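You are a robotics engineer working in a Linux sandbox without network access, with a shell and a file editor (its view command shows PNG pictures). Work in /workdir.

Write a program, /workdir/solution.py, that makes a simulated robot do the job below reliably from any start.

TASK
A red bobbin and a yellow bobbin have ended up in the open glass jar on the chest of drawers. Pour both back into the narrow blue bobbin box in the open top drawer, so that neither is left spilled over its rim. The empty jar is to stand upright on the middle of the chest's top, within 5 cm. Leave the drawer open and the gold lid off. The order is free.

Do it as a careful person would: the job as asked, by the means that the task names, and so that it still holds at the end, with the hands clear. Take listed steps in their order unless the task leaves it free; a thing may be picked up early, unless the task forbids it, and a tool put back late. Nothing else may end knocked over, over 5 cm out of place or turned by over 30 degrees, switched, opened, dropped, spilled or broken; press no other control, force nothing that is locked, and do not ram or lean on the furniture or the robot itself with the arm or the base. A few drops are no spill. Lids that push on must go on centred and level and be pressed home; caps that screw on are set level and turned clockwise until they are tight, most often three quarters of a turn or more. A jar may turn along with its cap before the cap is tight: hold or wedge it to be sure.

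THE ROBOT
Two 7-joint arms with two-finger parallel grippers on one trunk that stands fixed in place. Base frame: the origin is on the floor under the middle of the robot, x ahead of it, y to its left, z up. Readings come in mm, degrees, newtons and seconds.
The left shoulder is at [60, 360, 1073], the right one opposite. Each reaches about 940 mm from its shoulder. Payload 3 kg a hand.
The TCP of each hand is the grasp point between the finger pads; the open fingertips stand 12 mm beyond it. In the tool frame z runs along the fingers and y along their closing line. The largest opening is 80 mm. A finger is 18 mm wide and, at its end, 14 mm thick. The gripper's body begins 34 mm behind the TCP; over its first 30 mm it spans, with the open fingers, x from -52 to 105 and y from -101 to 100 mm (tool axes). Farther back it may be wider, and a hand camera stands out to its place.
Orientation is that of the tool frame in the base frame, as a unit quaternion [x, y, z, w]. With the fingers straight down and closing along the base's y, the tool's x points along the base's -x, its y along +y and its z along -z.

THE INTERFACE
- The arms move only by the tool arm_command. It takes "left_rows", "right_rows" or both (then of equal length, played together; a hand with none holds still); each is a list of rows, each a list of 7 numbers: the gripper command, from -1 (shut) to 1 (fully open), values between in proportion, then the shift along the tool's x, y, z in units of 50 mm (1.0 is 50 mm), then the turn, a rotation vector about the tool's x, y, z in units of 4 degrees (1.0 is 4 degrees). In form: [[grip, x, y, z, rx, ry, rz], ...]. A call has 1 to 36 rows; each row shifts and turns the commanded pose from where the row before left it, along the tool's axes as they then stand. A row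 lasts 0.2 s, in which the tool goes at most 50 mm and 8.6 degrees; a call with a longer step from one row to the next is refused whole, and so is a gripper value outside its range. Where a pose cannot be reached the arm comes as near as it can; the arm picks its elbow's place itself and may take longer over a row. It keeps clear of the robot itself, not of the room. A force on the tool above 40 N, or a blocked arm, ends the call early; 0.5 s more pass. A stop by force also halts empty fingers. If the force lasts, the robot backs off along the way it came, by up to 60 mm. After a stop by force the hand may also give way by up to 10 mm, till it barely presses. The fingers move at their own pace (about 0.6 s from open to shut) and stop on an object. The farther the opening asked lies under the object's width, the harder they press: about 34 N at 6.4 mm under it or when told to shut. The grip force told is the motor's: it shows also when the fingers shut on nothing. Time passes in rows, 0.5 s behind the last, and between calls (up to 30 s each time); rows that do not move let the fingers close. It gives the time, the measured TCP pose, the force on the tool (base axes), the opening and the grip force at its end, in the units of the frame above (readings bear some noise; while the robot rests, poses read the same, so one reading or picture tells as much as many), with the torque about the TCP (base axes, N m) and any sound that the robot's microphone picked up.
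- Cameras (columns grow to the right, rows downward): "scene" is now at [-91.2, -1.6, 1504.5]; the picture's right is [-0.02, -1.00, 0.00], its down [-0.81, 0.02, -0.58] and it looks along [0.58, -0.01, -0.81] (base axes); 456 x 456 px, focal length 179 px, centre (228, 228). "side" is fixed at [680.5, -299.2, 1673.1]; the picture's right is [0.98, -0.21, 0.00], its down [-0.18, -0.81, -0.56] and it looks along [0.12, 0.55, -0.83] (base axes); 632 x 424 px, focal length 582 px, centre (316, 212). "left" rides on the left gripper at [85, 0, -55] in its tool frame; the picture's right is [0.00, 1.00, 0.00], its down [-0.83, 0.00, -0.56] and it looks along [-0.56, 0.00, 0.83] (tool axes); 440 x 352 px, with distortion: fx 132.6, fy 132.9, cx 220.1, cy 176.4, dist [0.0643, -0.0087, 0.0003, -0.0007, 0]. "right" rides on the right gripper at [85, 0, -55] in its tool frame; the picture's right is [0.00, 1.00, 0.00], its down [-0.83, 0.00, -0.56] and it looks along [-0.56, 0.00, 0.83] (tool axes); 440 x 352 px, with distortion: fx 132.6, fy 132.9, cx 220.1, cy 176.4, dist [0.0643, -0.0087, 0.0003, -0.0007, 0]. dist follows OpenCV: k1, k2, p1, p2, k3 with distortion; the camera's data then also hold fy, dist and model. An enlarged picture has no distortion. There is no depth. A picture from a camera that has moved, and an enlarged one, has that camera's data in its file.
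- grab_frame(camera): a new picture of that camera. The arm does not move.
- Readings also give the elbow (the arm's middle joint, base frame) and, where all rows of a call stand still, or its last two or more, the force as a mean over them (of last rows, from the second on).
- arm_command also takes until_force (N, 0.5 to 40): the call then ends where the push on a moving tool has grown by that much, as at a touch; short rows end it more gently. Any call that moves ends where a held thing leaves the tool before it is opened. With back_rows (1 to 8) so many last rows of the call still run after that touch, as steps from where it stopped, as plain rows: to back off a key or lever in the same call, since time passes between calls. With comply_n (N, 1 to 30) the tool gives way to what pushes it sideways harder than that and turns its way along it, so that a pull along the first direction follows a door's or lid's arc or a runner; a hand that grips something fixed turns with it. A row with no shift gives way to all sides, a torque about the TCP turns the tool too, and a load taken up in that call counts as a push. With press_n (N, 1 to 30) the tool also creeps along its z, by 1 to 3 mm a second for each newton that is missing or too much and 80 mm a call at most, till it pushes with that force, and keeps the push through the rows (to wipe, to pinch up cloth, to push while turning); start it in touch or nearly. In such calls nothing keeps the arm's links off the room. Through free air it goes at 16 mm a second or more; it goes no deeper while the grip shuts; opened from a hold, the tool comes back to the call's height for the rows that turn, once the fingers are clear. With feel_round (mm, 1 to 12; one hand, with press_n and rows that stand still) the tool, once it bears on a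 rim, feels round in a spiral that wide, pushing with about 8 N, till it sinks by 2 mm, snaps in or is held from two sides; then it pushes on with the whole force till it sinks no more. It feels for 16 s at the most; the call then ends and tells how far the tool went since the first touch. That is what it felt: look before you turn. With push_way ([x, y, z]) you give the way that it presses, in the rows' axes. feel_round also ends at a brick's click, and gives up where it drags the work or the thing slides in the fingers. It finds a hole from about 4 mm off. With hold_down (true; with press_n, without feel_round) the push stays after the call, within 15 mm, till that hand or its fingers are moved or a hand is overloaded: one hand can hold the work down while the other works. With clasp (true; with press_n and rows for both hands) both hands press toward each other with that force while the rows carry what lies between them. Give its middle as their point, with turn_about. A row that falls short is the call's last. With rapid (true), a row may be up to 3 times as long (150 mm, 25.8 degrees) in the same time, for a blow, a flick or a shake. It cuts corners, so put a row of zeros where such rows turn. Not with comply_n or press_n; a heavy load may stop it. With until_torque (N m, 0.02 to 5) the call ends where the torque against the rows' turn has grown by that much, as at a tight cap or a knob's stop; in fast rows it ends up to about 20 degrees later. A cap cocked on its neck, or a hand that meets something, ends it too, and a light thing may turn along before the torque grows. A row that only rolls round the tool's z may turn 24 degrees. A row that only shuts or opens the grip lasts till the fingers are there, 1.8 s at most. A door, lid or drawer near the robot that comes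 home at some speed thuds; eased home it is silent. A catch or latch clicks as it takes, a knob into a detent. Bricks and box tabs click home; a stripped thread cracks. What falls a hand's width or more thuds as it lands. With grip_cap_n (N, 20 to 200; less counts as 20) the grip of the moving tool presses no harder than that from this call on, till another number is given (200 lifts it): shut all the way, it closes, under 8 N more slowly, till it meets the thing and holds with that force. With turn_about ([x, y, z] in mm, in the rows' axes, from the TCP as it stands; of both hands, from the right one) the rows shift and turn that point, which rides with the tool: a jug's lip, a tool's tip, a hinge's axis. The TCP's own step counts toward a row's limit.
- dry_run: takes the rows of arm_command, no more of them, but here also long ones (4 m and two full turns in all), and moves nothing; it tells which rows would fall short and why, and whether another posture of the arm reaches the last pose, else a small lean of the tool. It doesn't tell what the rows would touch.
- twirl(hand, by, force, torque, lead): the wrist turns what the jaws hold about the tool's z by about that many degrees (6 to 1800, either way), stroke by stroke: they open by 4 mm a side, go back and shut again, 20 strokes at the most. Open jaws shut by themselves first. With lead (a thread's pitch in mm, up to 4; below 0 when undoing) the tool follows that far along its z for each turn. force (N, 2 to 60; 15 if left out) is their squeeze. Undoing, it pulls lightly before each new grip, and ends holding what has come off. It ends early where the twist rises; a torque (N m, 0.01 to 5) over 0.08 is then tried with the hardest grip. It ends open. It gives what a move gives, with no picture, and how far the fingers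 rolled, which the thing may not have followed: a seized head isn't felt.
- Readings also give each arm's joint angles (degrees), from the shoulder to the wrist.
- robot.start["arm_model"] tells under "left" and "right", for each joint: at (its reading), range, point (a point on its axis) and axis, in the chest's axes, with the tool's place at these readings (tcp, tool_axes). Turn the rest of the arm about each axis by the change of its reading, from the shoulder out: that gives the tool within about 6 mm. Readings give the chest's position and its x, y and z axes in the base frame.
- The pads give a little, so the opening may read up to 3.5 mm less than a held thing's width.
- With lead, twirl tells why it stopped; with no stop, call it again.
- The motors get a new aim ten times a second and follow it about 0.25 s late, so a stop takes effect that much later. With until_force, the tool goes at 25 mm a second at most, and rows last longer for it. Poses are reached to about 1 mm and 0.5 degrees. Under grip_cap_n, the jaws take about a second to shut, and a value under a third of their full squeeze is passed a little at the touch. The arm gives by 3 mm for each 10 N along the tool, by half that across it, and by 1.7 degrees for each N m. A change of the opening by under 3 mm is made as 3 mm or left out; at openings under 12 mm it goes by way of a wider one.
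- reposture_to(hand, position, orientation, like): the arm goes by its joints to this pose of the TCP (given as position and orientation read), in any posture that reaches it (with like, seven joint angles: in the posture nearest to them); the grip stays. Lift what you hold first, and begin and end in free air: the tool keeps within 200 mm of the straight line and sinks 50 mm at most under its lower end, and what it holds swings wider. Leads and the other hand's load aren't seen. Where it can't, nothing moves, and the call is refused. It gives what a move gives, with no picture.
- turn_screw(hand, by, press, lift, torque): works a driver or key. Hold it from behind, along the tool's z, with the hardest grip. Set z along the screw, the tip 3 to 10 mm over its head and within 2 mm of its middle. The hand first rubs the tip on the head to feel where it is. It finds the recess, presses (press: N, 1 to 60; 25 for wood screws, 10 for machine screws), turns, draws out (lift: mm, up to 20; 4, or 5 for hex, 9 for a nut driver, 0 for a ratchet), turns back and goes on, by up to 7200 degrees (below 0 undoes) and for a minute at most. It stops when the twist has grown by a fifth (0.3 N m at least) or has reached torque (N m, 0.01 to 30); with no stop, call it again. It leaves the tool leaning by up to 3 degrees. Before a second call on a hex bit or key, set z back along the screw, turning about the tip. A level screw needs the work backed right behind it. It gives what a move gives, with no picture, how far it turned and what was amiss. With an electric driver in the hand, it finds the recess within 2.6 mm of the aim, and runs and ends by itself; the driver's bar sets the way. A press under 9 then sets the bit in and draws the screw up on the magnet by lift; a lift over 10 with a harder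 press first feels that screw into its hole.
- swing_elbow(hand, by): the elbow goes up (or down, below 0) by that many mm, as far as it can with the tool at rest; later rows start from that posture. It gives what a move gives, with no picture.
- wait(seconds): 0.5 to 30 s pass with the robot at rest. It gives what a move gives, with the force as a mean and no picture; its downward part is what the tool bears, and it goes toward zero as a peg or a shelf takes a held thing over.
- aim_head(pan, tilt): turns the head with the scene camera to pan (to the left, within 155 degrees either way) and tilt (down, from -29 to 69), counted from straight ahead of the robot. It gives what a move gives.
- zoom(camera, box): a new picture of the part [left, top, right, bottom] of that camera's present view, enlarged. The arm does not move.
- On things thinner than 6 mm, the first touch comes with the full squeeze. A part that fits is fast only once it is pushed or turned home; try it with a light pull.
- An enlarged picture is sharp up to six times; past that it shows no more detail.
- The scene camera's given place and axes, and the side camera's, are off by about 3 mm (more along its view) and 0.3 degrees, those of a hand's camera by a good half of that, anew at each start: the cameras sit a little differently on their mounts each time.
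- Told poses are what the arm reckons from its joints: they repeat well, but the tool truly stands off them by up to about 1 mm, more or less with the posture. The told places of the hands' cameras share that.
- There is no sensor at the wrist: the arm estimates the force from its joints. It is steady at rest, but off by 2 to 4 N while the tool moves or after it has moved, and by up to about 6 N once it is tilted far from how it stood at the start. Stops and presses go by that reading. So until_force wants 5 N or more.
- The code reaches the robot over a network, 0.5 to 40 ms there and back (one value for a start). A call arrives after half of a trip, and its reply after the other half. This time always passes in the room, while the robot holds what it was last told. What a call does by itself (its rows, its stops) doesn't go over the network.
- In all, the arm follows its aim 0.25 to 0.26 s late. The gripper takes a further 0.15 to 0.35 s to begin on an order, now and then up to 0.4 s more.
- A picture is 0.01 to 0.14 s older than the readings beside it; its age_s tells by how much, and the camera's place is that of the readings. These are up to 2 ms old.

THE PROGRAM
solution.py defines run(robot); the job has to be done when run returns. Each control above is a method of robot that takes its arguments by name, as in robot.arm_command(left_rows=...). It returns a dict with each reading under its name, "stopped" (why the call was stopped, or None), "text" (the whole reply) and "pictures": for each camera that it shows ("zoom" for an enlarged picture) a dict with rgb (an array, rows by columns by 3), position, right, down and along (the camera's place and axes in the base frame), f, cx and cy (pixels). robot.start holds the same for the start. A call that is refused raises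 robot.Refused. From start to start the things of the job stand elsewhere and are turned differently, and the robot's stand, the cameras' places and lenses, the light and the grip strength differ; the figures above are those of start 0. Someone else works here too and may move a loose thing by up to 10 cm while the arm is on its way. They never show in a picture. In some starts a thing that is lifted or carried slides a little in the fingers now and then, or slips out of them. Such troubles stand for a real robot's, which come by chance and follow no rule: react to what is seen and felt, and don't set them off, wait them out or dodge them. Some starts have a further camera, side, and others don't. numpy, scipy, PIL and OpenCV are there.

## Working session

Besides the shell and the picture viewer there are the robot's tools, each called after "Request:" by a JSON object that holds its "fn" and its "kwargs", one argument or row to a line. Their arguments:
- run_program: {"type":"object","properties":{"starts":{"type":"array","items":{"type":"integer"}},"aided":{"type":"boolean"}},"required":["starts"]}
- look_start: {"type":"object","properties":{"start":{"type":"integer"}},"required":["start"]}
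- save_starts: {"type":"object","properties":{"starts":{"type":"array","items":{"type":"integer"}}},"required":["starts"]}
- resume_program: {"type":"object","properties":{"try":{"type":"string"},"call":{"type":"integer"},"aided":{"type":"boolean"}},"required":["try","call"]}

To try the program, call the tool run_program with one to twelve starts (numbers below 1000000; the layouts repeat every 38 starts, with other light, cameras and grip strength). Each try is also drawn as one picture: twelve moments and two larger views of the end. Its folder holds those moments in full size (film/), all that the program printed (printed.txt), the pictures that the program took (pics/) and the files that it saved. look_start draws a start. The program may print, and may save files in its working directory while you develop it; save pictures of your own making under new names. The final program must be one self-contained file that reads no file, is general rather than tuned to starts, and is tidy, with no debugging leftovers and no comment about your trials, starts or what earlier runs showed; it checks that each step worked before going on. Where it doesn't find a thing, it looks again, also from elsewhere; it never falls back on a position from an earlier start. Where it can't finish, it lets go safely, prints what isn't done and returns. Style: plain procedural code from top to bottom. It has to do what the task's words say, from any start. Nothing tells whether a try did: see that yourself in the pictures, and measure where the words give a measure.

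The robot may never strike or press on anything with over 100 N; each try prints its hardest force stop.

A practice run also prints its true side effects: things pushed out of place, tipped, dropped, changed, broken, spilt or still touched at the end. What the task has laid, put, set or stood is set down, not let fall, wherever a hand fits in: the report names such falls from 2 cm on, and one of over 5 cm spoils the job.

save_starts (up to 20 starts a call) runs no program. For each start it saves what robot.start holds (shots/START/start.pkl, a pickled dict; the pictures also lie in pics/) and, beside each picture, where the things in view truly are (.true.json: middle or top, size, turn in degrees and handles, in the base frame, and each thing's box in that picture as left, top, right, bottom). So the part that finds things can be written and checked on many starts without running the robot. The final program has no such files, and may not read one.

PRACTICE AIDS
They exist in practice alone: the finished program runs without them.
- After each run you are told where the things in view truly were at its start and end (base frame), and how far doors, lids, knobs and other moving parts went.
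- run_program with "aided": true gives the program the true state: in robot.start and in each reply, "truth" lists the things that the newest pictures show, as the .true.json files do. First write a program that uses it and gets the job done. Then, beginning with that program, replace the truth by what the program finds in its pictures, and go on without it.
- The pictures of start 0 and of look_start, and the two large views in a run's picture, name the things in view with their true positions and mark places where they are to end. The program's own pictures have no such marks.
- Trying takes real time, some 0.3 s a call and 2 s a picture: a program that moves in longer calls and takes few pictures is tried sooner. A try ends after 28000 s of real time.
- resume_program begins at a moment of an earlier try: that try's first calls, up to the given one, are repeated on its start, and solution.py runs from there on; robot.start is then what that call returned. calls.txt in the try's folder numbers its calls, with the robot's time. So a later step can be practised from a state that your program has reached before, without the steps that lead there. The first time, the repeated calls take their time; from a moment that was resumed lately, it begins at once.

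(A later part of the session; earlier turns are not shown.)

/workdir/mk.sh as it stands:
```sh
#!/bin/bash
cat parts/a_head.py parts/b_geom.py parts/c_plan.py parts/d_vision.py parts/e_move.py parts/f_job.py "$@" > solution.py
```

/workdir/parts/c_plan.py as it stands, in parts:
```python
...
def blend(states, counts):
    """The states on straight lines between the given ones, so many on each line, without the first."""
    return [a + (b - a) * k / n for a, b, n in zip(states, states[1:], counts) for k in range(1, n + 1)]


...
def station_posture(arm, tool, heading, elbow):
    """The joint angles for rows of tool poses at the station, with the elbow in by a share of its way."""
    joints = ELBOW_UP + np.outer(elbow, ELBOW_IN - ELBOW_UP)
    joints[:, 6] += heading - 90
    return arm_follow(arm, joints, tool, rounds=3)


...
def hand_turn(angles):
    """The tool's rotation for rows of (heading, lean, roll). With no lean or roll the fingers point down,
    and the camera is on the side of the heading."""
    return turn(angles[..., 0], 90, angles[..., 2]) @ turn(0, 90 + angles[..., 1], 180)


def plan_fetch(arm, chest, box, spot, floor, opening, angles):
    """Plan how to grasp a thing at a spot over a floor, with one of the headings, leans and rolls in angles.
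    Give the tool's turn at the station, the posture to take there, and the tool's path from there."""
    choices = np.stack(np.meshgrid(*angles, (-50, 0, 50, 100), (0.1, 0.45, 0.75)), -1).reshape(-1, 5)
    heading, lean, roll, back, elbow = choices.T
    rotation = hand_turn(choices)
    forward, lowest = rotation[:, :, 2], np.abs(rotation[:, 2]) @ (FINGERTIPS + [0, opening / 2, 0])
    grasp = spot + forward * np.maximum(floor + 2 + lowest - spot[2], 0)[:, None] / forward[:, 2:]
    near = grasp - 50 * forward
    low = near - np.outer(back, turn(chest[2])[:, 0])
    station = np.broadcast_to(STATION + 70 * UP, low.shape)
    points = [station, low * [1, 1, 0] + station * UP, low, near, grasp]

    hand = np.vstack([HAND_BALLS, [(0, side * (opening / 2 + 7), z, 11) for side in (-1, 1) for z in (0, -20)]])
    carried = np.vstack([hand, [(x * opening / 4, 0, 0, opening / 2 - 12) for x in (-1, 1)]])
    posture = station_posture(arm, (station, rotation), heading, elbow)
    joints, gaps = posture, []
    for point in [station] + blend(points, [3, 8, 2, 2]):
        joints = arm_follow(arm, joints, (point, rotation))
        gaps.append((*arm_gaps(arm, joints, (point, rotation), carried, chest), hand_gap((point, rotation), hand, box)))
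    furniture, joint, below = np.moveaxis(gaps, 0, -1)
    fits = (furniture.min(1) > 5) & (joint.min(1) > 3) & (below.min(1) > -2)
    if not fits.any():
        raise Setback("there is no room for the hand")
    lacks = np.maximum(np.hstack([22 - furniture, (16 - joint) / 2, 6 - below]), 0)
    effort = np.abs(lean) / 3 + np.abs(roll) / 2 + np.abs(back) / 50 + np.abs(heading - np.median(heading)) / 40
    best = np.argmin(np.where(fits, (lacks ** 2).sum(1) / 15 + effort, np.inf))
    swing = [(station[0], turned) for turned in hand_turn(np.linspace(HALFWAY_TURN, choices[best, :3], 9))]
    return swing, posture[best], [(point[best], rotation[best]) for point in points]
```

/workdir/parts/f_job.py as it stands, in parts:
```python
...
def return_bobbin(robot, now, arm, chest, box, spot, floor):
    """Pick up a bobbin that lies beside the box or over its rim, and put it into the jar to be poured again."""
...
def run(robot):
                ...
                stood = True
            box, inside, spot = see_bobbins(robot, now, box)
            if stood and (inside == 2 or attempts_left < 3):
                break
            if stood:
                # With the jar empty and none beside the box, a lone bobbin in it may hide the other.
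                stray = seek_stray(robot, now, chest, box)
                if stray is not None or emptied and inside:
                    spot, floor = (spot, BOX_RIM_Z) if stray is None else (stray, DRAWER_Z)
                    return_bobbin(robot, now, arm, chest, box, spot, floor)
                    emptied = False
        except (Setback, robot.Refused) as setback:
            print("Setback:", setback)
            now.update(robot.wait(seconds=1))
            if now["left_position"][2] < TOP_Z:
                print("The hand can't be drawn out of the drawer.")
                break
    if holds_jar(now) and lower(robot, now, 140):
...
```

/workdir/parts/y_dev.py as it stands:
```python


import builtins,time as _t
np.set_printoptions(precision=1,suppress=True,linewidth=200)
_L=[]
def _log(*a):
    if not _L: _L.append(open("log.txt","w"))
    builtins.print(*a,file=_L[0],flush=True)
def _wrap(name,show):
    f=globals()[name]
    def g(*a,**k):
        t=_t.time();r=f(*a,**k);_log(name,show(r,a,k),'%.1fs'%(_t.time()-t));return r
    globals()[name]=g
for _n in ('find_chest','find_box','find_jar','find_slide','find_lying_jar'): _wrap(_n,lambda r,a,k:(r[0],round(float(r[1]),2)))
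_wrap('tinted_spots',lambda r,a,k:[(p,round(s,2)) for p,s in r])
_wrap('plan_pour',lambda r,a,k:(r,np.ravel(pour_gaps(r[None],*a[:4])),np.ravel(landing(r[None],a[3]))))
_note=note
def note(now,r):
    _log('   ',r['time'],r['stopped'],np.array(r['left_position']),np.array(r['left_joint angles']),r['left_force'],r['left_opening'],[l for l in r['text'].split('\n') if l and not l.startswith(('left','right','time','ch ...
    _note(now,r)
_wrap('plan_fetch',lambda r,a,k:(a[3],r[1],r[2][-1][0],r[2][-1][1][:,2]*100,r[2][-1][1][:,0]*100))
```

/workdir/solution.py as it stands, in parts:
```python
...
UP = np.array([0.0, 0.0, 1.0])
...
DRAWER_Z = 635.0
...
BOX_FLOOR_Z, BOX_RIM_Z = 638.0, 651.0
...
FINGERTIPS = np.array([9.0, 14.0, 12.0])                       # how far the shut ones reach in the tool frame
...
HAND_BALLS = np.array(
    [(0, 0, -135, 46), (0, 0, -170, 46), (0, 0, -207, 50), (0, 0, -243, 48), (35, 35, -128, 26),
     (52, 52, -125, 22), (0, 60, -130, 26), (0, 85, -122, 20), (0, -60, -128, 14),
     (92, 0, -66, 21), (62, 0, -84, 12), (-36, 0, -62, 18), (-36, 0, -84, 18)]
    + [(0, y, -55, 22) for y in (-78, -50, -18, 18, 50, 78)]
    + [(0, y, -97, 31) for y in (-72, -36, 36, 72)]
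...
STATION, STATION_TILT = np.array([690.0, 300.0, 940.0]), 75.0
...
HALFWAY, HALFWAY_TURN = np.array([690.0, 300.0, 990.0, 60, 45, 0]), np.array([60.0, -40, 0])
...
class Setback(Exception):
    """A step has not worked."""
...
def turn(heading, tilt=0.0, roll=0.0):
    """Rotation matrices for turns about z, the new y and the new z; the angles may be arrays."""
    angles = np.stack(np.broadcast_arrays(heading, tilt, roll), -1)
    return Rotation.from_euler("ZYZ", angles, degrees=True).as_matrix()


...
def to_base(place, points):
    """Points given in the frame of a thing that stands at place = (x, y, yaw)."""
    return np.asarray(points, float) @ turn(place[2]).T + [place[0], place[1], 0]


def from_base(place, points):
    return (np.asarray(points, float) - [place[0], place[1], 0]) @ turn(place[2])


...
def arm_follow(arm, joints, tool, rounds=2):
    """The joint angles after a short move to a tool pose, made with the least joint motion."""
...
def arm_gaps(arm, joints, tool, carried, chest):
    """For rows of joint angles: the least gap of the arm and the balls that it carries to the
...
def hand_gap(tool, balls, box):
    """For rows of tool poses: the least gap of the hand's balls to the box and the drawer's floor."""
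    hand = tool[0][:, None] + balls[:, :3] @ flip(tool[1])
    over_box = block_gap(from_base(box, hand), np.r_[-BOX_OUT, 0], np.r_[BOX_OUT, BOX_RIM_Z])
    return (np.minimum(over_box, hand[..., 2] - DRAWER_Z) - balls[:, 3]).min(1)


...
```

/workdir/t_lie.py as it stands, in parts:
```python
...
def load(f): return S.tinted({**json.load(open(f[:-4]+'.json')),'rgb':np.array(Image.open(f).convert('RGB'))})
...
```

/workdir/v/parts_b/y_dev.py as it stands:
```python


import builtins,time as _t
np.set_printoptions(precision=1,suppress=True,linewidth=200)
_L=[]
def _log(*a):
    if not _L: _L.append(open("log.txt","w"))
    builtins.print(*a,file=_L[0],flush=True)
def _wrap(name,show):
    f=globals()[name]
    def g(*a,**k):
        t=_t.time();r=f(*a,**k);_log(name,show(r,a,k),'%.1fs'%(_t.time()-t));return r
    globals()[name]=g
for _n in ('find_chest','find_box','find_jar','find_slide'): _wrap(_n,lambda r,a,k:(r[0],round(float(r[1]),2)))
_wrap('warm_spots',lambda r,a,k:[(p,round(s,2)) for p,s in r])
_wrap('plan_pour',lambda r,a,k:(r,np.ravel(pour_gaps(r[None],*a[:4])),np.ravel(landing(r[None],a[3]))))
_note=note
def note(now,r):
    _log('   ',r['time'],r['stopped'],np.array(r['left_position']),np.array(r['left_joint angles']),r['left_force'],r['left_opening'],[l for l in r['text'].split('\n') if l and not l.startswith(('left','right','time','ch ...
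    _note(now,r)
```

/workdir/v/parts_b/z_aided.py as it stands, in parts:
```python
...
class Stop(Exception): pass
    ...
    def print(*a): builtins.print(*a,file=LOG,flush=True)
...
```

```bash
cd /workdir && for r in 038_start13 039_start26 040_start5; do echo "=== $r"; grep -n -A22 -m1 "^plan_fetch (array(\[[0-9. ,]*6[45][15]\. *\])" runs/$r/log.txt | cut -c1-220; done; echo; grep -n -A14 "^plan_fetch" runs/040_start5/log.txt | sed -n 16,32p | cut -c1-220;  grep "^plan_fetch" runs/038_start13/log.txt | cut -c1-220
```

```text
=== 038_start13
67:plan_fetch (array([667.5, 281.8, 645. ]), array([ 85.3,  61.8, -87.1, 120.9,  79.1,  43.4, -23.3]), array([663.3, 280.7, 651.9]), array([ 51.2,  13.7, -84.8]), array([-81.9, -21.9, -53. ])) 1.4s
68-    165.7 None [ 691.3  300.  1010.9] [ -2.2  20.2  10.1  99.8  -9.6  64.3 -44.3] [-2.5, 0.6, -1.0] 39.5 []
69-    169.6 None [ 690.9  299.5 1010.8] [ 12.5   9.6  -8.3 125.9 -34.5  16.6  50.5] [-2.8, -0.4, 0.2] 39.5 []
70-    171.2 None [ 690.9  299.4 1011.1] [ 37.5  11.  -33.1 127.  -22.2  14.4  41.6] [-1.2, 0.0, -1.3] 39.5 []
71-    172.4 None [ 691.2  300.  1011.4] [ 56.5  14.7 -51.3 127.7  -6.3  13.   29.8] [-1.4, 0.7, 0.0] 39.5 []
72-    174.0 None [ 690.6  299.1 1011.2] [ 74.1  25.1 -66.9 126.6  27.9  15.1   5.1] [-2.5, 0.7, 0.1] 39.5 []
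73-    175.4 None [ 691.3  299.3 1010.9] [ 81.9  40.4 -76.7 123.   56.8  25.5 -13.4] [-1.7, -0.8, -0.3] 39.5 []
74-    176.6 None [ 691.   299.5 1010.9] [ 85.2  59.  -85.8 121.1  77.2  40.4 -22.9] [-2.6, -0.2, -0.4] 39.5 []
75-    181.3 None [636.2 275.1 693.6] [ 78.1  83.6 -55.  113.4 122.3  27.1 -39.2] [-3.4, 0.2, -1.0] 39.5 []
76-    183.9 None [663.2 280.2 652.1] [ 68.4  84.9 -49.6 102.9 123.4  21.5 -43.9] [-1.5, -0.7, -0.2] 39.5 []
77-    185.2 None [663.2 280.2 652.1] [ 68.5  84.9 -49.6 102.9 123.4  21.5 -43.9] [-1.5, -0.6, -0.2] 11.2 []
78-    190.3 None [ 690.7  299.2 1010.2] [ 83.6  47.2 -80.3 122.   65.5  31.  -18.2] [-2.0, 0.4, -0.2] 11.2 []
79-    191.6 None [ 690.4  299.4 1010.1] [ 78.3  31.3 -71.3 125.1  42.3  18.9  -4.6] [-2.2, 0.2, 0.4] 11.2 []
80-    192.9 None [ 690.8  299.5 1010.2] [ 69.5  21.2 -62.8 127.   17.1  14.5  12.7] [-2.6, -0.9, 0.2] 11.2 []
81-    194.2 None [ 690.4  299.3 1009.8] [ 53.8  14.  -48.6 127.5  -8.9  13.8  32.1] [-1.8, 0.1, -0.4] 11.2 []
82-    195.4 None [ 690.8  299.  1010. ] [ 36.9  11.1 -32.3 126.7 -22.   15.1  41.6] [-1.1, -0.6, -0.4] 11.2 []
83-    196.9 None [ 690.9  299.9 1010.3] [ 12.8   9.6  -8.4 125.8 -32.8  17.1  49.3] [-2.0, 1.2, -0.4] 11.2 []
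84-    202.1 stopped in row 25 (left hand): the held thing left the tool; the commanded pose is now the measured one [ 689.8  298.8 1010.4] [  2.   21.2  10.1  99.  -25.5  68.2 -61.7] [-1.4, 0.7, 0.0] 0.0 ['heard: thud',
85-    204.3 None [ 689.5  299.3 1010.3] [  2.   21.2  10.1  99.1 -25.5  68.1 -61.7] [-0.9, 0.8, -0.3] 0.0 []
86-    206.7 None [ 560.3  300.2 1149.9] [ -0.1 -10.3   6.4 118.5   1.2  71.6   6.1] [-2.4, 1.8, -0.4] 0.0 []
87-find_chest (array([849.4, 266.9,  -0.1]), 0.53) 0.1s
88-find_box (array([475. , 321.1,  73.6]), 0.68) 0.3s
89-plan_pour (array([ 94.7,  19.2,  19.3, -11.1,  -2.6, -28.5,  -5.6, 646. ,   8.3,  15.6,   5.6,   0.4]), array([22. , 28.6,  5. ]), array([21. , 68.7, 87.4, 17.7])) 19.0s
=== 039_start26
65:plan_fetch (array([581.9, 357.5, 651. ]), array([ 81.8,  51.6, -86.1, 121.4,  87.9,  49.5, -63.1]), array([571.7, 360.3, 667.9]), array([ 51.2, -13.7, -84.8]), array([-81.9,  21.9, -53. ])) 1.5s
66-    219.4 None [ 690.1  299.5 1008.5] [ -7.   16.8  12.5 106.9   0.5  53.9 -49.5] [0.6, -1.1, -0.7] 40.0 []
67-    221.8 None [ 689.3  299.4 1008.5] [ -5.1   9.5  11.8 128.6  16.6  10.9 -24.1] [-1.8, -0.4, -0.6] 40.0 []
68-    223.4 None [ 688.9  298.7 1008.7] [ 24.    9.9 -16.6 127.5  30.9  13.  -34.6] [-1.9, -0.4, 0.2] 40.0 []
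69-    224.8 None [ 689.   298.7 1008.3] [ 48.1  13.  -40.7 126.   44.5  16.2 -44.2] [-1.6, 0.2, -0.7] 40.0 []
70-    227.1 None [ 689.2  299.7 1008.3] [ 72.8  25.6 -68.4 123.1  66.1  27.2 -56.8] [-1.5, -0.7, -1.8] 40.0 []
71-    228.4 None [ 689.2  299.4 1008. ] [ 81.4  48.  -84.3 121.7  86.3  46.5 -63.1] [-2.1, -1.1, -1.4] 40.0 []
72-    234.0 None [546.4 367.  712. ] [  67.2   63.4  -54.   135.9  139.1   48.1 -107.8] [-1.6, -0.4, -0.3] 40.0 []
73-    236.7 None [571.  360.4 667.6] [  63.3   70.5  -49.8  127.4  142.6   46.9 -106. ] [-1.6, -1.9, 0.3] 40.0 []
74-    238.1 None [571.1 360.4 667.6] [  63.3   70.5  -49.8  127.4  142.6   46.9 -106.1] [-1.5, -1.8, 0.3] 20.1 []
75-    243.2 None [ 690.1  301.4 1009.4] [ 80.6  44.2 -82.3 121.6  82.8  43.1 -62.9] [-1.8, -0.2, -1.2] 20.1 []
76-    244.7 None [ 690.1  301.6 1009.4] [ 68.9  21.9 -63.6 123.6  61.3  24.1 -55. ] [0.1, -2.0, -1.5] 20.1 []
77-    246.1 None [ 690.2  301.5 1009.6] [ 44.9  12.3 -37.8 126.1  41.3  15.9 -42.6] [-1.4, -0.6, -1.2] 20.1 []
78-    247.5 None [ 690.3  301.  1010.3] [ 24.2   9.9 -17.1 127.2  30.3  13.5 -34.9] [-1.5, -0.9, -0.1] 20.1 []
79-    249.1 None [ 690.5  300.8 1010.2] [ -4.1   9.5  10.5 128.2  15.5  11.6 -23.7] [-1.6, -0.7, -0.7] 20.1 []
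80-    254.6 None [ 690.3  299.9 1009.5] [  4.3  15.1   9.4 113.1 -53.8  52.9 -72.5] [0.1, -0.4, 0.1] 19.8 []
81-    255.3 stopped in row 1 (left hand): the held thing left the tool; the commanded pose is now the measured one [ 690.6  298.7 1008.7] [  5.   14.8   9.  114.2 -57.6  51.9 -70.1] [-0.6, -0.3, 0.9] 0.0 ['heard: thud',
82-    257.6 None [ 690.6  298.6 1008.7] [  5.   14.8   9.  114.2 -57.5  52.  -70.2] [-0.4, -0.6, 0.7] 0.0 []
83-    260.1 None [ 560.   299.8 1150.4] [  1.1 -10.4   5.3 118.5   1.   71.7   6.1] [0.6, -1.0, 0.4] 0.0 []
84-find_chest (array([801. , 323.1,  -0.1]), 0.58) 0.1s
85-find_box (array([578.5, 346.8,  75.7]), 0.64) 0.3s
86-    261.8 None [ 608.9  346.1 1020.6] [ -1.2   3.3   2.7 122.3  -0.2  54.4   1.5] [0.1, -1.1, 0.2] 0.0 []
87-find_box (array([577.5, 346.1,  75.9]), 0.54) 0.0s
=== 040_start5
60:plan_fetch (array([487.9, 376.4, 645. ]), array([  34.5,   32. ,  -40.2,   88.5,   27.2,   82.7, -161.1]), array([489.4, 377.3, 651. ]), array([-23.9, -13.8, -96.1]), array([ 83.2,  48.1, -27.6])) 1.6s
61-    242.1 None [ 690.3  301.3 1009.8] [ -11.9   25.    18.    93.     0.2   73.4 -142.8] [0.8, -1.1, 0.1] 39.9 []
62-    243.0 None [ 690.4  301.  1009.8] [ -12.4   27.    18.5   89.7    1.2   77.5 -145.3] [0.8, -0.1, 0.5] 39.9 []
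63-    244.2 None [ 690.2  300.9 1010.1] [   2.1   26.     0.7   89.5    9.    78.1 -150.3] [0.6, -1.8, -0.5] 39.9 []
64-    245.4 None [ 690.4  301.1 1009.9] [  17.4   27.2  -18.2   89.2   17.1   79.5 -155.2] [-0.4, -0.9, -1.2] 39.9 []
65-    246.7 None [ 690.5  301.1 1009.8] [  31.2   30.8  -36.    88.5   25.5   82.  -160.3] [-0.1, -1.3, -1.2] 39.9 []
66-    252.0 None [502.2 385.2 698.4] [  24.6   40.3  -24.3  129.7   44.7   35.3 -188.1] [0.5, -1.7, 0.7] 39.9 []
67-    254.6 None [489.  377.  651.3] [  21.7   46.6  -19.1  127.6   50.7   30.9 -192.4] [0.6, -2.4, 0.2] 39.9 []
68-    256.1 None [489.8 376.9 651.1] [  21.7   46.7  -19.2  127.5   50.6   31.1 -192.3] [0.7, -2.5, 0.3] 18.8 []
69-    262.0 None [ 689.9  299.5 1010.1] [  32.2   30.9  -36.8   88.6   25.3   82.  -159.9] [0.2, -2.3, -0.8] 18.8 []
70-    263.5 None [ 690.8  299.9 1010.4] [  15.8   27.   -15.8   88.9   15.2   79.5 -153.9] [0.6, -1.2, -1.3] 18.8 []
71-    264.7 None [ 690.1  300.  1010.5] [   2.1   26.     1.    89.4    8.1   78.3 -149.4] [1.3, -1.2, -0.2] 18.8 []
72-    265.9 None [ 690.2  300.1 1010.3] [ -12.1   27.3   18.4   89.2    0.9   78.2 -145. ] [0.4, -1.5, -0.7] 18.8 []
73-    269.9 None [ 690.1  299.7 1009.3] [  8.   15.    5.6 113.3 -53.3  52.6 -72.5] [1.6, -0.8, -0.4] 18.8 []
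74-    272.2 None [802.2 209.3 984.3] [  23.    35.2   -2.8  100.3 -116.8   59.2  -37.9] [0.3, 0.6, 0.5] 18.8 []
75-find_jar (array([898.4, 264.8]), 0.28) 0.1s
76-    274.6 None [891.8 261.8 963.2] [  7.3  47.    3.5  76.2 -86.8  35.3 -74.1] [2.0, 0.3, 0.2] 18.8 []
77-    276.1 None [891.8 262.2 963.1] [  7.2  47.    3.5  76.2 -86.8  35.3 -74.1] [2.2, 0.6, 0.0] 79.9 ['heard: thud']
78-    278.9 None [ 801.9  209.7 1042.5] [ 12.3  26.9   4.7  97.4 -84.7  40.6 -71.4] [3.6, -0.1, -0.4] 79.9 []
79-    279.6 None [ 802.   209.9 1042.8] [ 12.3  26.9   4.7  97.3 -84.8  40.6 -71.4] [3.4, -0.3, -0.2] 79.9 []
80-    282.4 None [ 560.2  300.3 1149.3] [  3.9 -10.3   2.7 118.6   0.5  71.6   6.3] [1.2, -1.0, 1.3] 79.9 []
81-find_chest (array([901.8, 269.2,   0.1]), 0.48) 0.1s
82-find_box (array([548. , 418.8, -51.5]), 0.65) 0.2s

--
138:plan_fetch (array([496.5, 406.6, 645. ]), array([  34.5,   32. ,  -40.2,   88.5,   27.2,   82.7, -161.1]), array([498. , 407.4, 651. ]), array([-23.9, -13.8, -96.1]), array([ 83.2,  48.1, -27.6])) 1.5s
139-    402.8 None [ 689.   299.1 1010. ] [ -11.6   24.6   17.7   93.6    0.7   72.9 -143. ] [-0.3, -0.9, 0.7] 39.9 []
140-    404.4 None [ 690.2  300.4 1009.2] [ -12.    27.1   18.    89.7    1.2   77.5 -145.3] [0.9, -2.2, 1.0] 39.9 []
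141-    405.6 None [ 690.2  300.4 1009. ] [   2.8   26.1   -0.1   89.6    9.2   78.1 -150.3] [0.9, -1.5, -0.4] 39.9 []
142-    406.9 None [ 689.9  300.8 1008.4] [  17.4   27.1  -17.9   89.4   16.7   79.3 -154.9] [0.9, -1.4, -0.6] 39.9 []
143-    408.1 None [ 690.   299.9 1008.8] [  31.4   30.7  -35.9   88.8   25.4   81.7 -160. ] [1.4, -1.1, 0.0] 39.9 []
144-    413.5 None [510.5 416.9 699.6] [  21.4   41.4  -25.4  127.4   43.    37.1 -189.9] [0.0, -0.8, 0.1] 39.9 []
145-    415.9 stopped in row 10 (left hand): the force on the tool changed by as much as was asked; the commanded pose now lies on the row's line, as far along as the tool got [502.5 410.3 666. ] [  19.    45.6  -21.3  1
146-    421.6 None [ 686.8  298.2 1009.8] [  31.4   29.8  -35.2   89.7   24.3   81.2 -159.6] [0.1, -0.7, -0.2] 39.9 []
147-    423.0 None [ 686.7  298.7 1009.7] [  15.7   26.1  -15.3   90.3   14.9   78.7 -154. ] [1.0, -1.0, -0.5] 39.9 []
148-    424.2 None [ 686.7  298.3 1009.6] [   2.    25.4    1.5   90.4    7.8   77.8 -149.6] [0.0, -1.6, -1.3] 39.9 []
149-    425.4 None [ 686.9  298.4 1009.9] [ -11.8   26.5   18.1   90.5    0.8   77.4 -145.2] [1.8, -1.3, -0.3] 39.9 []
150-    429.3 None [ 690.   300.3 1009.7] [  8.2  14.8   5.2 113.5 -53.   52.1 -72.8] [2.1, -0.4, -0.3] 39.9 []
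151-    431.6 None [ 690.   300.2 1009.8] [  8.2  14.8   5.2 113.5 -53.   52.1 -72.9] [2.1, -0.5, -0.2] 39.9 []
152-    434.2 None [ 560.2  300.1 1149.3] [  4.5 -10.2   2.1 118.5   0.4  71.7   6.6] [0.7, -0.9, 0.2] 39.9 []
--
plan_fetch (array([610.7, 388.3, 671. ]), array([ 84.3,  52.7, -85. , 123.6,  95.1,  41.2,  12.4]), array([603.9, 389.2, 679.8]), array([ 61. ,  -7.8, -78.8]), array([-35.2, -91.8, -18.2])) 0.8s
plan_fetch (array([667.5, 281.8, 645. ]), array([ 85.3,  61.8, -87.1, 120.9,  79.1,  43.4, -23.3]), array([663.3, 280.7, 651.9]), array([ 51.2,  13.7, -84.8]), array([-81.9, -21.9, -53. ])) 1.4s
```

```bash
cd /workdir && python3 - <<'EOF'
def sub(f,a,b):
    s=open(f).read(); assert s.count(a)==1,(f,a,s.count(a)); open(f,'w').write(s.replace(a,b))
def cut(f,start,end,new):
    s=open(f).read(); i=s.index(start); j=s.index(end,i) if end else len(s); open(f,'w').write(s[:i]+new+s[j:])
cut('parts/c_plan.py','def plan_fetch(',None,'''def plan_fetch(arm, chest, box, spot, floor, opening, angles):
    """Plan how to grasp a thing at a spot over a floor, with one of the headings, leans and rolls in angles.
    Give the tool's swing at the station, the posture to take after it, and the tool's path from there."""
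    choices = np.stack(np.meshgrid(*angles, (-5, 0, 5), (-50, 0, 50, 100), (0.1, 0.45, 0.75)), -1).reshape(-1, 6)
    heading, lean, roll, aside, back, elbow = choices.T
    rotation = hand_turn(choices)
    forward, lowest = rotation[:, :, 2], np.abs(rotation[:, 2]) @ (FINGERTIPS + [0, opening / 2, 0])
    aim = spot + aside[:, None] * rotation[:, :, 0]
    grasp = aim + forward * (np.maximum(floor + 2 + lowest - aim[:, 2], 0) / forward[:, 2])[:, None]
    near = grasp - 50 * forward
    low = near - np.outer(back, turn(chest[2])[:, 0])
    station = np.broadcast_to(STATION + 70 * UP, low.shape)
    points = [station, low * [1, 1, 0] + station * UP, low, near, grasp]

    fingers = [(x, side * (opening / 2 + 7), z, 7.5) for x in (-3, 3) for side in (-1, 1) for z in (5, -5, -15)]
    hand = np.vstack([HAND_BALLS, fingers])
    carried = np.vstack([hand, [(side * opening / 4, 0, 0, opening / 2 - 12) for side in (-1, 1)]])
    posture = station_posture(arm, (station, rotation), heading, elbow)
    joints, gaps = posture, []
    for point in [station] + blend(points, [3, 8, 2, 5]):
        joints = arm_follow(arm, joints, (point, rotation))
        gaps.append((*arm_gaps(arm, joints, (point, rotation), carried, chest), hand_gap((point, rotation), hand, box)))
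    furniture, joint, below = np.moveaxis(gaps, 0, -1)
    fits = (furniture.min(1) > 5) & (joint.min(1) > 3) & (below.min(1) > 0.5)
    if not fits.any():
        raise Setback("there is no room for the hand")
    lacks = np.maximum(np.hstack([22 - furniture, (16 - joint) / 2, (7 - below) * 3]), 0)
    effort = np.abs(np.c_[heading - np.median(heading), choices[:, 1:5]]) @ [0.025, 0.3, 0.5, 0.6, 0.02]
    best = np.argmin(np.where(fits, (lacks ** 2).sum(1) / 15 + effort, np.inf))
    swing = [(station[0], turned) for turned in hand_turn(np.linspace(HALFWAY_TURN, choices[best, :3], 9))]
    return swing, posture[best], [(point[best], rotation[best]) for point in points]


''')
sub('parts/f_job.py','''(spot, BOX_RIM_Z) if stray is None else (stray, DRAWER_Z)
                    return_bobbin(robot, now, arm, chest, box, spot, floor)''','''(spot, BOX_RIM_Z) if stray is None else (stray, DRAWER_Z)
                    return_bobbin(robot, now, arm, chest, box, np.r_[spot[:2], floor + 10], floor)''')
EOF
./mk.sh parts/y_dev.py; cat > t_fe3.py <<'EOF'
import pickle,numpy as np,time,os
src=open('solution.py').read().split('import builtins')[0]
S=type(os)('S');exec(src,S.__dict__)
np.set_printoptions(precision=0,suppress=True,linewidth=200)
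chest,box,_,_,out,arm=pickle.load(open('runs/025_start5/spill.pkl','rb'))
for b in [(-21,-45),(-21,-42),(0,42),(69,0),(-69,0),(40,-43),(-40,43)]:
    spot=S.to_base(box,(*b,645));t=time.time()
    try:
        sw,po,path=S.plan_fetch(arm,chest,box,spot,635,40,(np.arange(15,300,15),np.arange(-40,33,8),[0]))
        p,R=path[-1]
        print(b,S.from_base(chest,spot)[:2],'tcp',S.from_base(box,p),'z',R[:,2]@S.turn(box[2])*100,'y',R[:,1]@S.turn(box[2])*100,'%.1fs'%(time.time()-t))
    except S.Setback: print(b,S.from_base(chest,spot)[:2],'NO')
EOF
python3 t_fe3.py
```

```text
(-21, -45) [-402.  139.] tcp [-21. -48. 651.] z [ -4. -27. -96.] y [ 99. -14.  -0.] 6.3s
(-21, -42) [-400.  140.] tcp [-22. -46. 650.] z [ -2. -14. -99.] y [ 99. -14.  -0.] 6.1s
(0, 42) [-321.  176.] tcp [ -1.  48. 650.] z [  2. -14. -99.] y [-99. -12.   0.] 6.3s
(69, 0) [-311.   96.] tcp [ 74.   1. 649.] z [  -0.   -0. -100.] y [-12.  99.   0.] 5.9s
(-69, 0) [-396.  204.] tcp [-72.  -0. 651.] z [-27.  -3. -96.] y [-12.  99.   0.] 6.0s
(40, -43) [-363.   92.] tcp [ 41. -47. 650.] z [  2. -14. -99.] y [-99. -12.   0.] 6.0s
(-40, 43) [-344.  208.] tcp [-40.  46. 651.] z [ -3.  27. -96.] y [-99. -12.  -0.] 6.6s
```

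Request:
{"fn": "resume_program", "kwargs": {
  "try": "025_start5",
  "call": 49
}}

```text
start 5: the program ran to its end; ended at 562 s after 197 calls; force stops 0; side effects: none; picture: runs/043_start5/film.png
truly, at the start (base frame, mm): button jar middle [767.0, 150.0, 896.0], turned -90.0 degrees; bobbin box top [545.0, 418.0, 638.0], turned -52.0 degrees; cloth chest top top [898.0, 270.0, 850.0], turned -90.0 degrees; thread bobbin middle [767.0, 163.0, 860.0], turned -90.0 degrees; bobbin box middle [545.0, 418.0, 643.0], turned -52.0 degrees; thread bobbin middle [767.0, 137.0, 860.0], turned -90.0 degrees
truly, at the end (base frame, mm): button jar middle [900.0, 267.0, 896.0], turned -90.0 degrees; bobbin box top [546.0, 418.0, 638.0], turned -52.0 degrees; cloth chest top top [898.0, 270.0, 850.0], turned -90.0 degrees; thread bobbin middle [554.0, 415.0, 645.0], turned -82.0 degrees; bobbin box middle [546.0, 418.0, 643.0], turned -52.0 degrees; thread bobbin middle [572.0, 387.0, 649.0], turned -20.0 degrees; top cloth chest drawer middle [522.0, 270.0, 684.0], slid to 310.0 (shut 0.0, open 313.0)
truly, parts that move: top cloth chest drawer slides from 0 (shut) to 313 (open) mm: 310 at the start, 310 to 310 on the way, 310 at the end; middle cloth chest drawer slides from 0 (shut) to 313 (open) mm: 0 at the start, 0 to 0 on the way, 0 at the end
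```

Request:
{"fn": "resume_program", "kwargs": {
  "try": "011_start26",
  "call": 45
}}

```text
start 26: the program ran to its end; ended at 376 s after 134 calls; force stops 0; side effects: none; picture: runs/044_start26/film.png
truly, at the start (base frame, mm): button jar middle [700.0, 134.0, 896.0], turned -90.0 degrees; bobbin box top [576.0, 344.0, 638.0], turned -104.0 degrees; cloth chest top top [798.0, 320.0, 850.0], turned -90.0 degrees; thread bobbin middle [700.0, 147.0, 860.0], turned -90.0 degrees; bobbin box middle [576.0, 344.0, 643.0], turned -104.0 degrees; thread bobbin middle [700.0, 121.0, 860.0], turned -90.0 degrees
truly, at the end (base frame, mm): button jar middle [798.0, 323.0, 896.0], turned -90.0 degrees; bobbin box top [576.0, 344.0, 638.0], turned -104.0 degrees; cloth chest top top [798.0, 320.0, 850.0], turned -90.0 degrees; thread bobbin middle [596.0, 374.0, 645.0], turned 110.0 degrees; bobbin box middle [576.0, 344.0, 643.0], turned -104.0 degrees; thread bobbin middle [575.0, 361.0, 645.0], turned -116.0 degrees; top cloth chest drawer middle [423.0, 320.0, 684.0], slid to 310.0 (shut 0.0, open 313.0); jar lid middle [800.0, 14.0, 857.0], turned -90.0 degrees
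truly, parts that move: top cloth chest drawer slides from 0 (shut) to 313 (open) mm: 310 at the start, 310 to 310 on the way, 310 at the end; middle cloth chest drawer slides from 0 (shut) to 313 (open) mm: 0 at the start, 0 to 0 on the way, 0 at the end
```

Request:
{"fn": "resume_program", "kwargs": {
  "try": "025_start26",
  "call": 53
}}

```text
start 26: the program ran to its end; ended at 380 s after 130 calls; force stops 0; side effects: none; picture: runs/045_start26/film.png
truly, at the start (base frame, mm): button jar middle [700.0, 134.0, 896.0], turned -90.0 degrees; bobbin box top [576.0, 344.0, 638.0], turned -104.0 degrees; cloth chest top top [798.0, 320.0, 850.0], turned -90.0 degrees; thread bobbin middle [700.0, 147.0, 860.0], turned -90.0 degrees; bobbin box middle [576.0, 344.0, 643.0], turned -104.0 degrees; thread bobbin middle [700.0, 121.0, 860.0], turned -90.0 degrees
truly, at the end (base frame, mm): button jar middle [797.0, 324.0, 896.0], turned -90.0 degrees; bobbin box top [576.0, 344.0, 638.0], turned -104.0 degrees; cloth chest top top [798.0, 320.0, 850.0], turned -90.0 degrees; thread bobbin middle [598.0, 371.0, 645.0], turned 156.0 degrees; bobbin box middle [576.0, 344.0, 643.0], turned -104.0 degrees; thread bobbin middle [567.0, 376.0, 649.0], turned 117.0 degrees; top cloth chest drawer middle [423.0, 320.0, 684.0], slid to 310.0 (shut 0.0, open 313.0); jar lid middle [800.0, 14.0, 857.0], turned -90.0 degrees
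truly, parts that move: top cloth chest drawer slides from 0 (shut) to 313 (open) mm: 310 at the start, 310 to 310 on the way, 310 at the end; middle cloth chest drawer slides from 0 (shut) to 313 (open) mm: 0 at the start, 0 to 0 on the way, 0 at the end
```

Request:
{"fn": "resume_program", "kwargs": {
  "try": "018_start86",
  "call": 100
}}

```text
start 86: the program ran to its end; ended at 365 s after 152 calls; force stops 0; side effects: none; picture: runs/046_start86/film.png
truly, at the start (base frame, mm): button jar middle [809.0, 150.0, 896.0], turned -90.0 degrees; bobbin box top [716.0, 319.0, 638.0], turned 1.0 degrees; cloth chest top top [948.0, 270.0, 850.0], turned -90.0 degrees; thread bobbin middle [809.0, 163.0, 860.0], turned -90.0 degrees; bobbin box middle [716.0, 319.0, 643.0], turned 1.0 degrees; thread bobbin middle [809.0, 137.0, 860.0], turned -90.0 degrees
truly, at the end (base frame, mm): button jar middle [950.0, 267.0, 896.0], turned -90.0 degrees; bobbin box top [716.0, 319.0, 638.0], turned 1.0 degrees; cloth chest top top [948.0, 270.0, 850.0], turned -90.0 degrees; thread bobbin middle [760.0, 336.0, 645.0], turned -99.0 degrees; bobbin box middle [716.0, 319.0, 643.0], turned 1.0 degrees; thread bobbin middle [743.0, 361.0, 646.0], turned 5.0 degrees; jar lid middle [909.0, 30.0, 857.0], turned -90.0 degrees; top cloth chest drawer middle [573.0, 270.0, 684.0], slid to 310.0 (shut 0.0, open 313.0)
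truly, parts that move: top cloth chest drawer slides from 0 (shut) to 313 (open) mm: 310 at the start, 310 to 310 on the way, 310 at the end; middle cloth chest drawer slides from 0 (shut) to 313 (open) mm: 0 at the start, 0 to 0 on the way, 0 at the end
Setback: there is no room for the hand
Setback: there is no room for the hand
Setback: there is no room for the hand
Setback: there is no room for the hand
Setback: there is no room for the hand
Setback: there is no room for the hand
Setback: there is no room for the hand
Not done: 1 of the two bobbins seen lying in the box.
```

Request:
{"fn": "resume_program", "kwargs": {
  "try": "025_start32",
  "call": 17
}}

```text
start 32: the program ran to its end; ended at 254 s after 118 calls; force stops 0; side effects: none; picture: runs/047_start32/film.png
truly, at the start (base frame, mm): button jar middle [701.0, 200.0, 896.0], turned -90.0 degrees; bobbin box top [622.0, 382.0, 638.0], turned -3.0 degrees; cloth chest top top [848.0, 320.0, 850.0], turned -90.0 degrees; thread bobbin middle [701.0, 213.0, 860.0], turned -90.0 degrees; bobbin box middle [622.0, 382.0, 643.0], turned -3.0 degrees
truly, at the end (base frame, mm): button jar middle [850.0, 323.0, 896.0], turned -105.0 degrees; bobbin box top [622.0, 382.0, 638.0], turned -3.0 degrees; cloth chest top top [848.0, 320.0, 850.0], turned -90.0 degrees; thread bobbin middle [610.0, 395.0, 645.0], turned 70.0 degrees; bobbin box middle [622.0, 382.0, 643.0], turned -3.0 degrees; thread bobbin middle [582.0, 373.0, 650.0], turned 26.0 degrees; jar lid middle [801.0, 80.0, 857.0], turned -90.0 degrees; top cloth chest drawer middle [472.0, 320.0, 684.0], slid to 310.1 (shut 0.0, open 313.0)
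truly, parts that move: top cloth chest drawer slides from 0 (shut) to 313 (open) mm: 310 at the start, 310 to 310.1 on the way, 310.1 at the end; middle cloth chest drawer slides from 0 (shut) to 313 (open) mm: 0 at the start, 0 to 0 on the way, 0 at the end
```

Request:
{"fn": "resume_program", "kwargs": {
  "try": "030_start6",
  "call": 18
}}

```text
start 6: the program ran to its end; ended at 246 s after 112 calls; force stops 0; side effects: none; picture: runs/048_start6/film.png
truly, at the start (base frame, mm): button jar middle [780.0, 150.0, 896.0], turned -90.0 degrees; bobbin box top [561.0, 287.0, 638.0], turned 7.0 degrees; cloth chest top top [848.0, 270.0, 850.0], turned -90.0 degrees; thread bobbin middle [780.0, 163.0, 860.0], turned -90.0 degrees; bobbin box middle [561.0, 287.0, 643.0], turned 7.0 degrees; thread bobbin middle [780.0, 137.0, 860.0], turned -90.0 degrees; jar lid middle [880.0, 30.0, 857.0], turned -90.0 degrees
truly, at the end (base frame, mm): button jar middle [848.0, 268.0, 896.0], turned -105.0 degrees; bobbin box top [561.0, 287.0, 638.0], turned 7.0 degrees; cloth chest top top [848.0, 270.0, 850.0], turned -90.0 degrees; thread bobbin middle [578.0, 288.0, 645.0], turned -62.0 degrees; bobbin box middle [561.0, 287.0, 643.0], turned 7.0 degrees; thread bobbin middle [565.0, 303.0, 645.0], turned -173.0 degrees; top cloth chest drawer middle [472.0, 270.0, 684.0], slid to 310.0 (shut 0.0, open 313.0); jar lid middle [880.0, 30.0, 857.0], turned -90.0 degrees
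truly, parts that move: top cloth chest drawer slides from 0 (shut) to 313 (open) mm: 310 at the start, 310 to 310 on the way, 310 at the end; middle cloth chest drawer slides from 0 (shut) to 313 (open) mm: 0 at the start, 0 to 0 on the way, 0 at the end
```

Request:
{"fn": "resume_program", "kwargs": {
  "try": "030_start8",
  "call": 18
}}

```text
start 8: the program ran to its end; ended at 241 s after 114 calls; force stops 0; side effects: none; picture: runs/049_start8/film.png
truly, at the start (base frame, mm): button jar middle [618.0, 150.0, 896.0], turned -90.0 degrees; bobbin box top [502.0, 377.0, 638.0], turned 117.0 degrees; cloth chest top top [798.0, 270.0, 850.0], turned -90.0 degrees; thread bobbin middle [618.0, 163.0, 860.0], turned -90.0 degrees; bobbin box middle [502.0, 377.0, 643.0], turned 117.0 degrees; thread bobbin middle [618.0, 137.0, 860.0], turned -90.0 degrees; jar lid middle [718.0, 30.0, 857.0], turned -90.0 degrees
truly, at the end (base frame, mm): button jar middle [804.0, 276.0, 896.0], turned -104.0 degrees; bobbin box top [502.0, 377.0, 638.0], turned 117.0 degrees; cloth chest top top [798.0, 270.0, 850.0], turned -90.0 degrees; thread bobbin middle [501.0, 391.0, 645.0], turned 174.0 degrees; bobbin box middle [502.0, 377.0, 643.0], turned 117.0 degrees; thread bobbin middle [505.0, 370.0, 645.0], turned -125.0 degrees; top cloth chest drawer middle [423.0, 270.0, 684.0], slid to 310.0 (shut 0.0, open 313.0); jar lid middle [718.0, 30.0, 857.0], turned -90.0 degrees
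truly, parts that move: top cloth chest drawer slides from 0 (shut) to 313 (open) mm: 310 at the start, 310 to 310 on the way, 310 at the end; middle cloth chest drawer slides from 0 (shut) to 313 (open) mm: 0 at the start, 0 to 0 on the way, 0 at the end
```

Request:
{"fn": "resume_program", "kwargs": {
  "try": "030_start12",
  "call": 18
}}

```text
start 12: the program ran to its end; ended at 252 s after 123 calls; force stops 0; side effects: none; picture: runs/050_start12/film.png
truly, at the start (base frame, mm): button jar middle [619.0, 200.0, 896.0], turned -90.0 degrees; bobbin box top [463.0, 430.0, 638.0], turned 64.0 degrees; cloth chest top top [798.0, 320.0, 850.0], turned -90.0 degrees; thread bobbin middle [619.0, 213.0, 860.0], turned -90.0 degrees; bobbin box middle [463.0, 430.0, 643.0], turned 64.0 degrees; jar lid middle [719.0, 80.0, 857.0], turned -90.0 degrees
truly, at the end (base frame, mm): button jar middle [801.0, 321.0, 896.0], turned -105.0 degrees; bobbin box top [463.0, 430.0, 638.0], turned 64.0 degrees; cloth chest top top [798.0, 320.0, 850.0], turned -90.0 degrees; thread bobbin middle [469.0, 438.0, 650.0], turned -114.0 degrees; bobbin box middle [463.0, 430.0, 643.0], turned 64.0 degrees; thread bobbin middle [445.0, 431.0, 649.0], turned -167.0 degrees; top cloth chest drawer middle [423.0, 320.0, 684.0], slid to 310.0 (shut 0.0, open 313.0); jar lid middle [719.0, 80.0, 857.0], turned -90.0 degrees
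truly, parts that move: top cloth chest drawer slides from 0 (shut) to 313 (open) mm: 310 at the start, 310 to 310 on the way, 310 at the end; middle cloth chest drawer slides from 0 (shut) to 313 (open) mm: 0 at the start, 0 to 0 on the way, 0 at the end
```

Request:
{"fn": "resume_program", "kwargs": {
  "try": "030_start15",
  "call": 18
}}

```text
start 15: the program ran to its end; ended at 233 s after 111 calls; force stops 0; side effects: none; picture: runs/051_start15/film.png
truly, at the start (base frame, mm): button jar middle [700.0, 64.0, 896.0], turned -90.0 degrees; bobbin box top [496.0, 360.0, 638.0], turned -89.0 degrees; cloth chest top top [798.0, 270.0, 850.0], turned -90.0 degrees; thread bobbin middle [700.0, 77.0, 860.0], turned -90.0 degrees; bobbin box middle [496.0, 360.0, 643.0], turned -89.0 degrees; thread bobbin middle [700.0, 51.0, 860.0], turned -90.0 degrees; jar lid middle [800.0, -56.0, 857.0], turned -90.0 degrees
truly, at the end (base frame, mm): button jar middle [801.0, 265.0, 896.0], turned -105.0 degrees; bobbin box top [496.0, 360.0, 638.0], turned -89.0 degrees; cloth chest top top [798.0, 270.0, 850.0], turned -90.0 degrees; thread bobbin middle [481.0, 382.0, 645.0], turned 27.0 degrees; bobbin box middle [496.0, 360.0, 643.0], turned -89.0 degrees; thread bobbin middle [484.0, 362.0, 645.0], turned -48.0 degrees; top cloth chest drawer middle [423.0, 270.0, 684.0], slid to 310.0 (shut 0.0, open 313.0)
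truly, parts that move: top cloth chest drawer slides from 0 (shut) to 313 (open) mm: 310 at the start, 310 to 310 on the way, 310 at the end; middle cloth chest drawer slides from 0 (shut) to 313 (open) mm: 0 at the start, 0 to 0 on the way, 0 at the end
```

Request:
{"fn": "resume_program", "kwargs": {
  "try": "030_start17",
  "call": 18
}}

```text
start 17: the program ran to its end; ended at 647 s after 333 calls; force stops 0; side effects: none; picture: runs/052_start17/film.png
truly, at the start (base frame, mm): button jar middle [684.0, 200.0, 896.0], turned -90.0 degrees; bobbin box top [518.0, 411.0, 638.0], turned 93.0 degrees; cloth chest top top [848.0, 320.0, 850.0], turned -90.0 degrees; thread bobbin middle [684.0, 213.0, 860.0], turned -90.0 degrees; bobbin box middle [518.0, 411.0, 643.0], turned 93.0 degrees; thread bobbin middle [684.0, 187.0, 860.0], turned -90.0 degrees; jar lid middle [784.0, 80.0, 857.0], turned -90.0 degrees
truly, at the end (base frame, mm): button jar middle [848.0, 320.0, 896.0], turned -14.0 degrees; bobbin box top [518.0, 411.0, 638.0], turned 93.0 degrees; cloth chest top top [848.0, 320.0, 850.0], turned -90.0 degrees; thread bobbin middle [416.0, 36.0, 646.0], turned 153.0 degrees; bobbin box middle [518.0, 411.0, 643.0], turned 93.0 degrees; thread bobbin middle [515.0, 419.0, 645.0], turned -112.0 degrees; top cloth chest drawer middle [473.0, 320.0, 684.0], slid to 310.0 (shut 0.0, open 313.0); jar lid middle [784.0, 80.0, 857.0], turned -90.0 degrees
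truly, parts that move: top cloth chest drawer slides from 0 (shut) to 313 (open) mm: 310 at the start, 310 to 310 on the way, 310 at the end; middle cloth chest drawer slides from 0 (shut) to 313 (open) mm: 0 at the start, 0 to 0 on the way, 0 at the end
Setback: the bobbin can't be put back into the jar
Setback: the bobbin can't be put back into the jar
Setback: the bobbin can't be put back into the jar
Setback: the bobbin can't be put back into the jar
Setback: the bobbin can't be put back into the jar
Setback: the bobbin can't be put back into the jar
Not done: 1 of the two bobbins seen lying in the box.
```

Request:
{"fn": "resume_program", "kwargs": {
  "try": "030_start18",
  "call": 18
}}

```text
start 18: the program ran to its end; ended at 254 s after 130 calls; force stops 0; side effects: none; picture: runs/053_start18/film.png
truly, at the start (base frame, mm): button jar middle [750.0, 94.0, 896.0], turned -90.0 degrees; bobbin box top [566.0, 350.0, 638.0], turned 82.0 degrees; cloth chest top top [848.0, 270.0, 850.0], turned -90.0 degrees; bobbin box middle [566.0, 350.0, 643.0], turned 82.0 degrees; thread bobbin middle [750.0, 81.0, 860.0], turned -90.0 degrees; jar lid middle [850.0, -26.0, 857.0], turned -90.0 degrees
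truly, at the end (base frame, mm): button jar middle [851.0, 271.0, 896.0], turned -76.0 degrees; bobbin box top [566.0, 350.0, 638.0], turned 82.0 degrees; cloth chest top top [848.0, 270.0, 850.0], turned -90.0 degrees; thread bobbin middle [566.0, 352.0, 645.0], turned 78.0 degrees; bobbin box middle [566.0, 350.0, 643.0], turned 82.0 degrees; thread bobbin middle [567.0, 378.0, 645.0], turned -99.0 degrees; top cloth chest drawer middle [472.0, 270.0, 684.0], slid to 310.0 (shut 0.0, open 313.0)
truly, parts that move: top cloth chest drawer slides from 0 (shut) to 313 (open) mm: 310 at the start, 310 to 310 on the way, 310 at the end; middle cloth chest drawer slides from 0 (shut) to 313 (open) mm: 0 at the start, 0 to 0 on the way, 0 at the end
```

Request:
{"fn": "resume_program", "kwargs": {
  "try": "030_start16",
  "call": 18
}}

```text
start 16: the program ran to its end; ended at 428 s after 292 calls; force stops 0; side effects: button jar tipped; button jar was dropped, not set down; picture: runs/054_start16/film.png
truly, at the start (base frame, mm): button jar middle [718.0, 150.0, 896.0], turned -90.0 degrees; bobbin box top [541.0, 285.0, 638.0], turned 42.0 degrees; cloth chest top top [848.0, 270.0, 850.0], turned -90.0 degrees; thread bobbin middle [718.0, 163.0, 860.0], turned -90.0 degrees; bobbin box middle [541.0, 285.0, 643.0], turned 42.0 degrees; thread bobbin middle [718.0, 137.0, 860.0], turned -90.0 degrees
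truly, at the end (base frame, mm): button jar middle [535.0, 14.0, 671.0], turned -81.0 degrees; bobbin box top [540.0, 288.0, 638.0], turned 39.0 degrees; cloth chest top top [848.0, 270.0, 850.0], turned -90.0 degrees; thread bobbin middle [551.0, 16.0, 649.0], turned -172.0 degrees; bobbin box middle [540.0, 288.0, 643.0], turned 39.0 degrees; thread bobbin middle [527.0, 14.0, 647.0], turned -9.0 degrees; jar lid middle [818.0, 30.0, 857.0], turned -90.0 degrees; top cloth chest drawer middle [472.0, 270.0, 684.0], slid to 310.0 (shut 0.0, open 313.0)
truly, parts that move: top cloth chest drawer slides from 0 (shut) to 313 (open) mm: 310 at the start, 310 to 310 on the way, 310 at the end
Setback: there is no room for the hand
Setback: there is no room for the hand
Setback: there is no room for the hand
Setback: there is no room for the hand
Setback: there is no room for the hand
Setback: there is no room for the hand
Setback: there is no room for the hand
Setback: there is no room for the hand
Not done: 0 of the two bobbins seen lying in the box.
Not done: the jar doesn't stand on the middle of the top.
```

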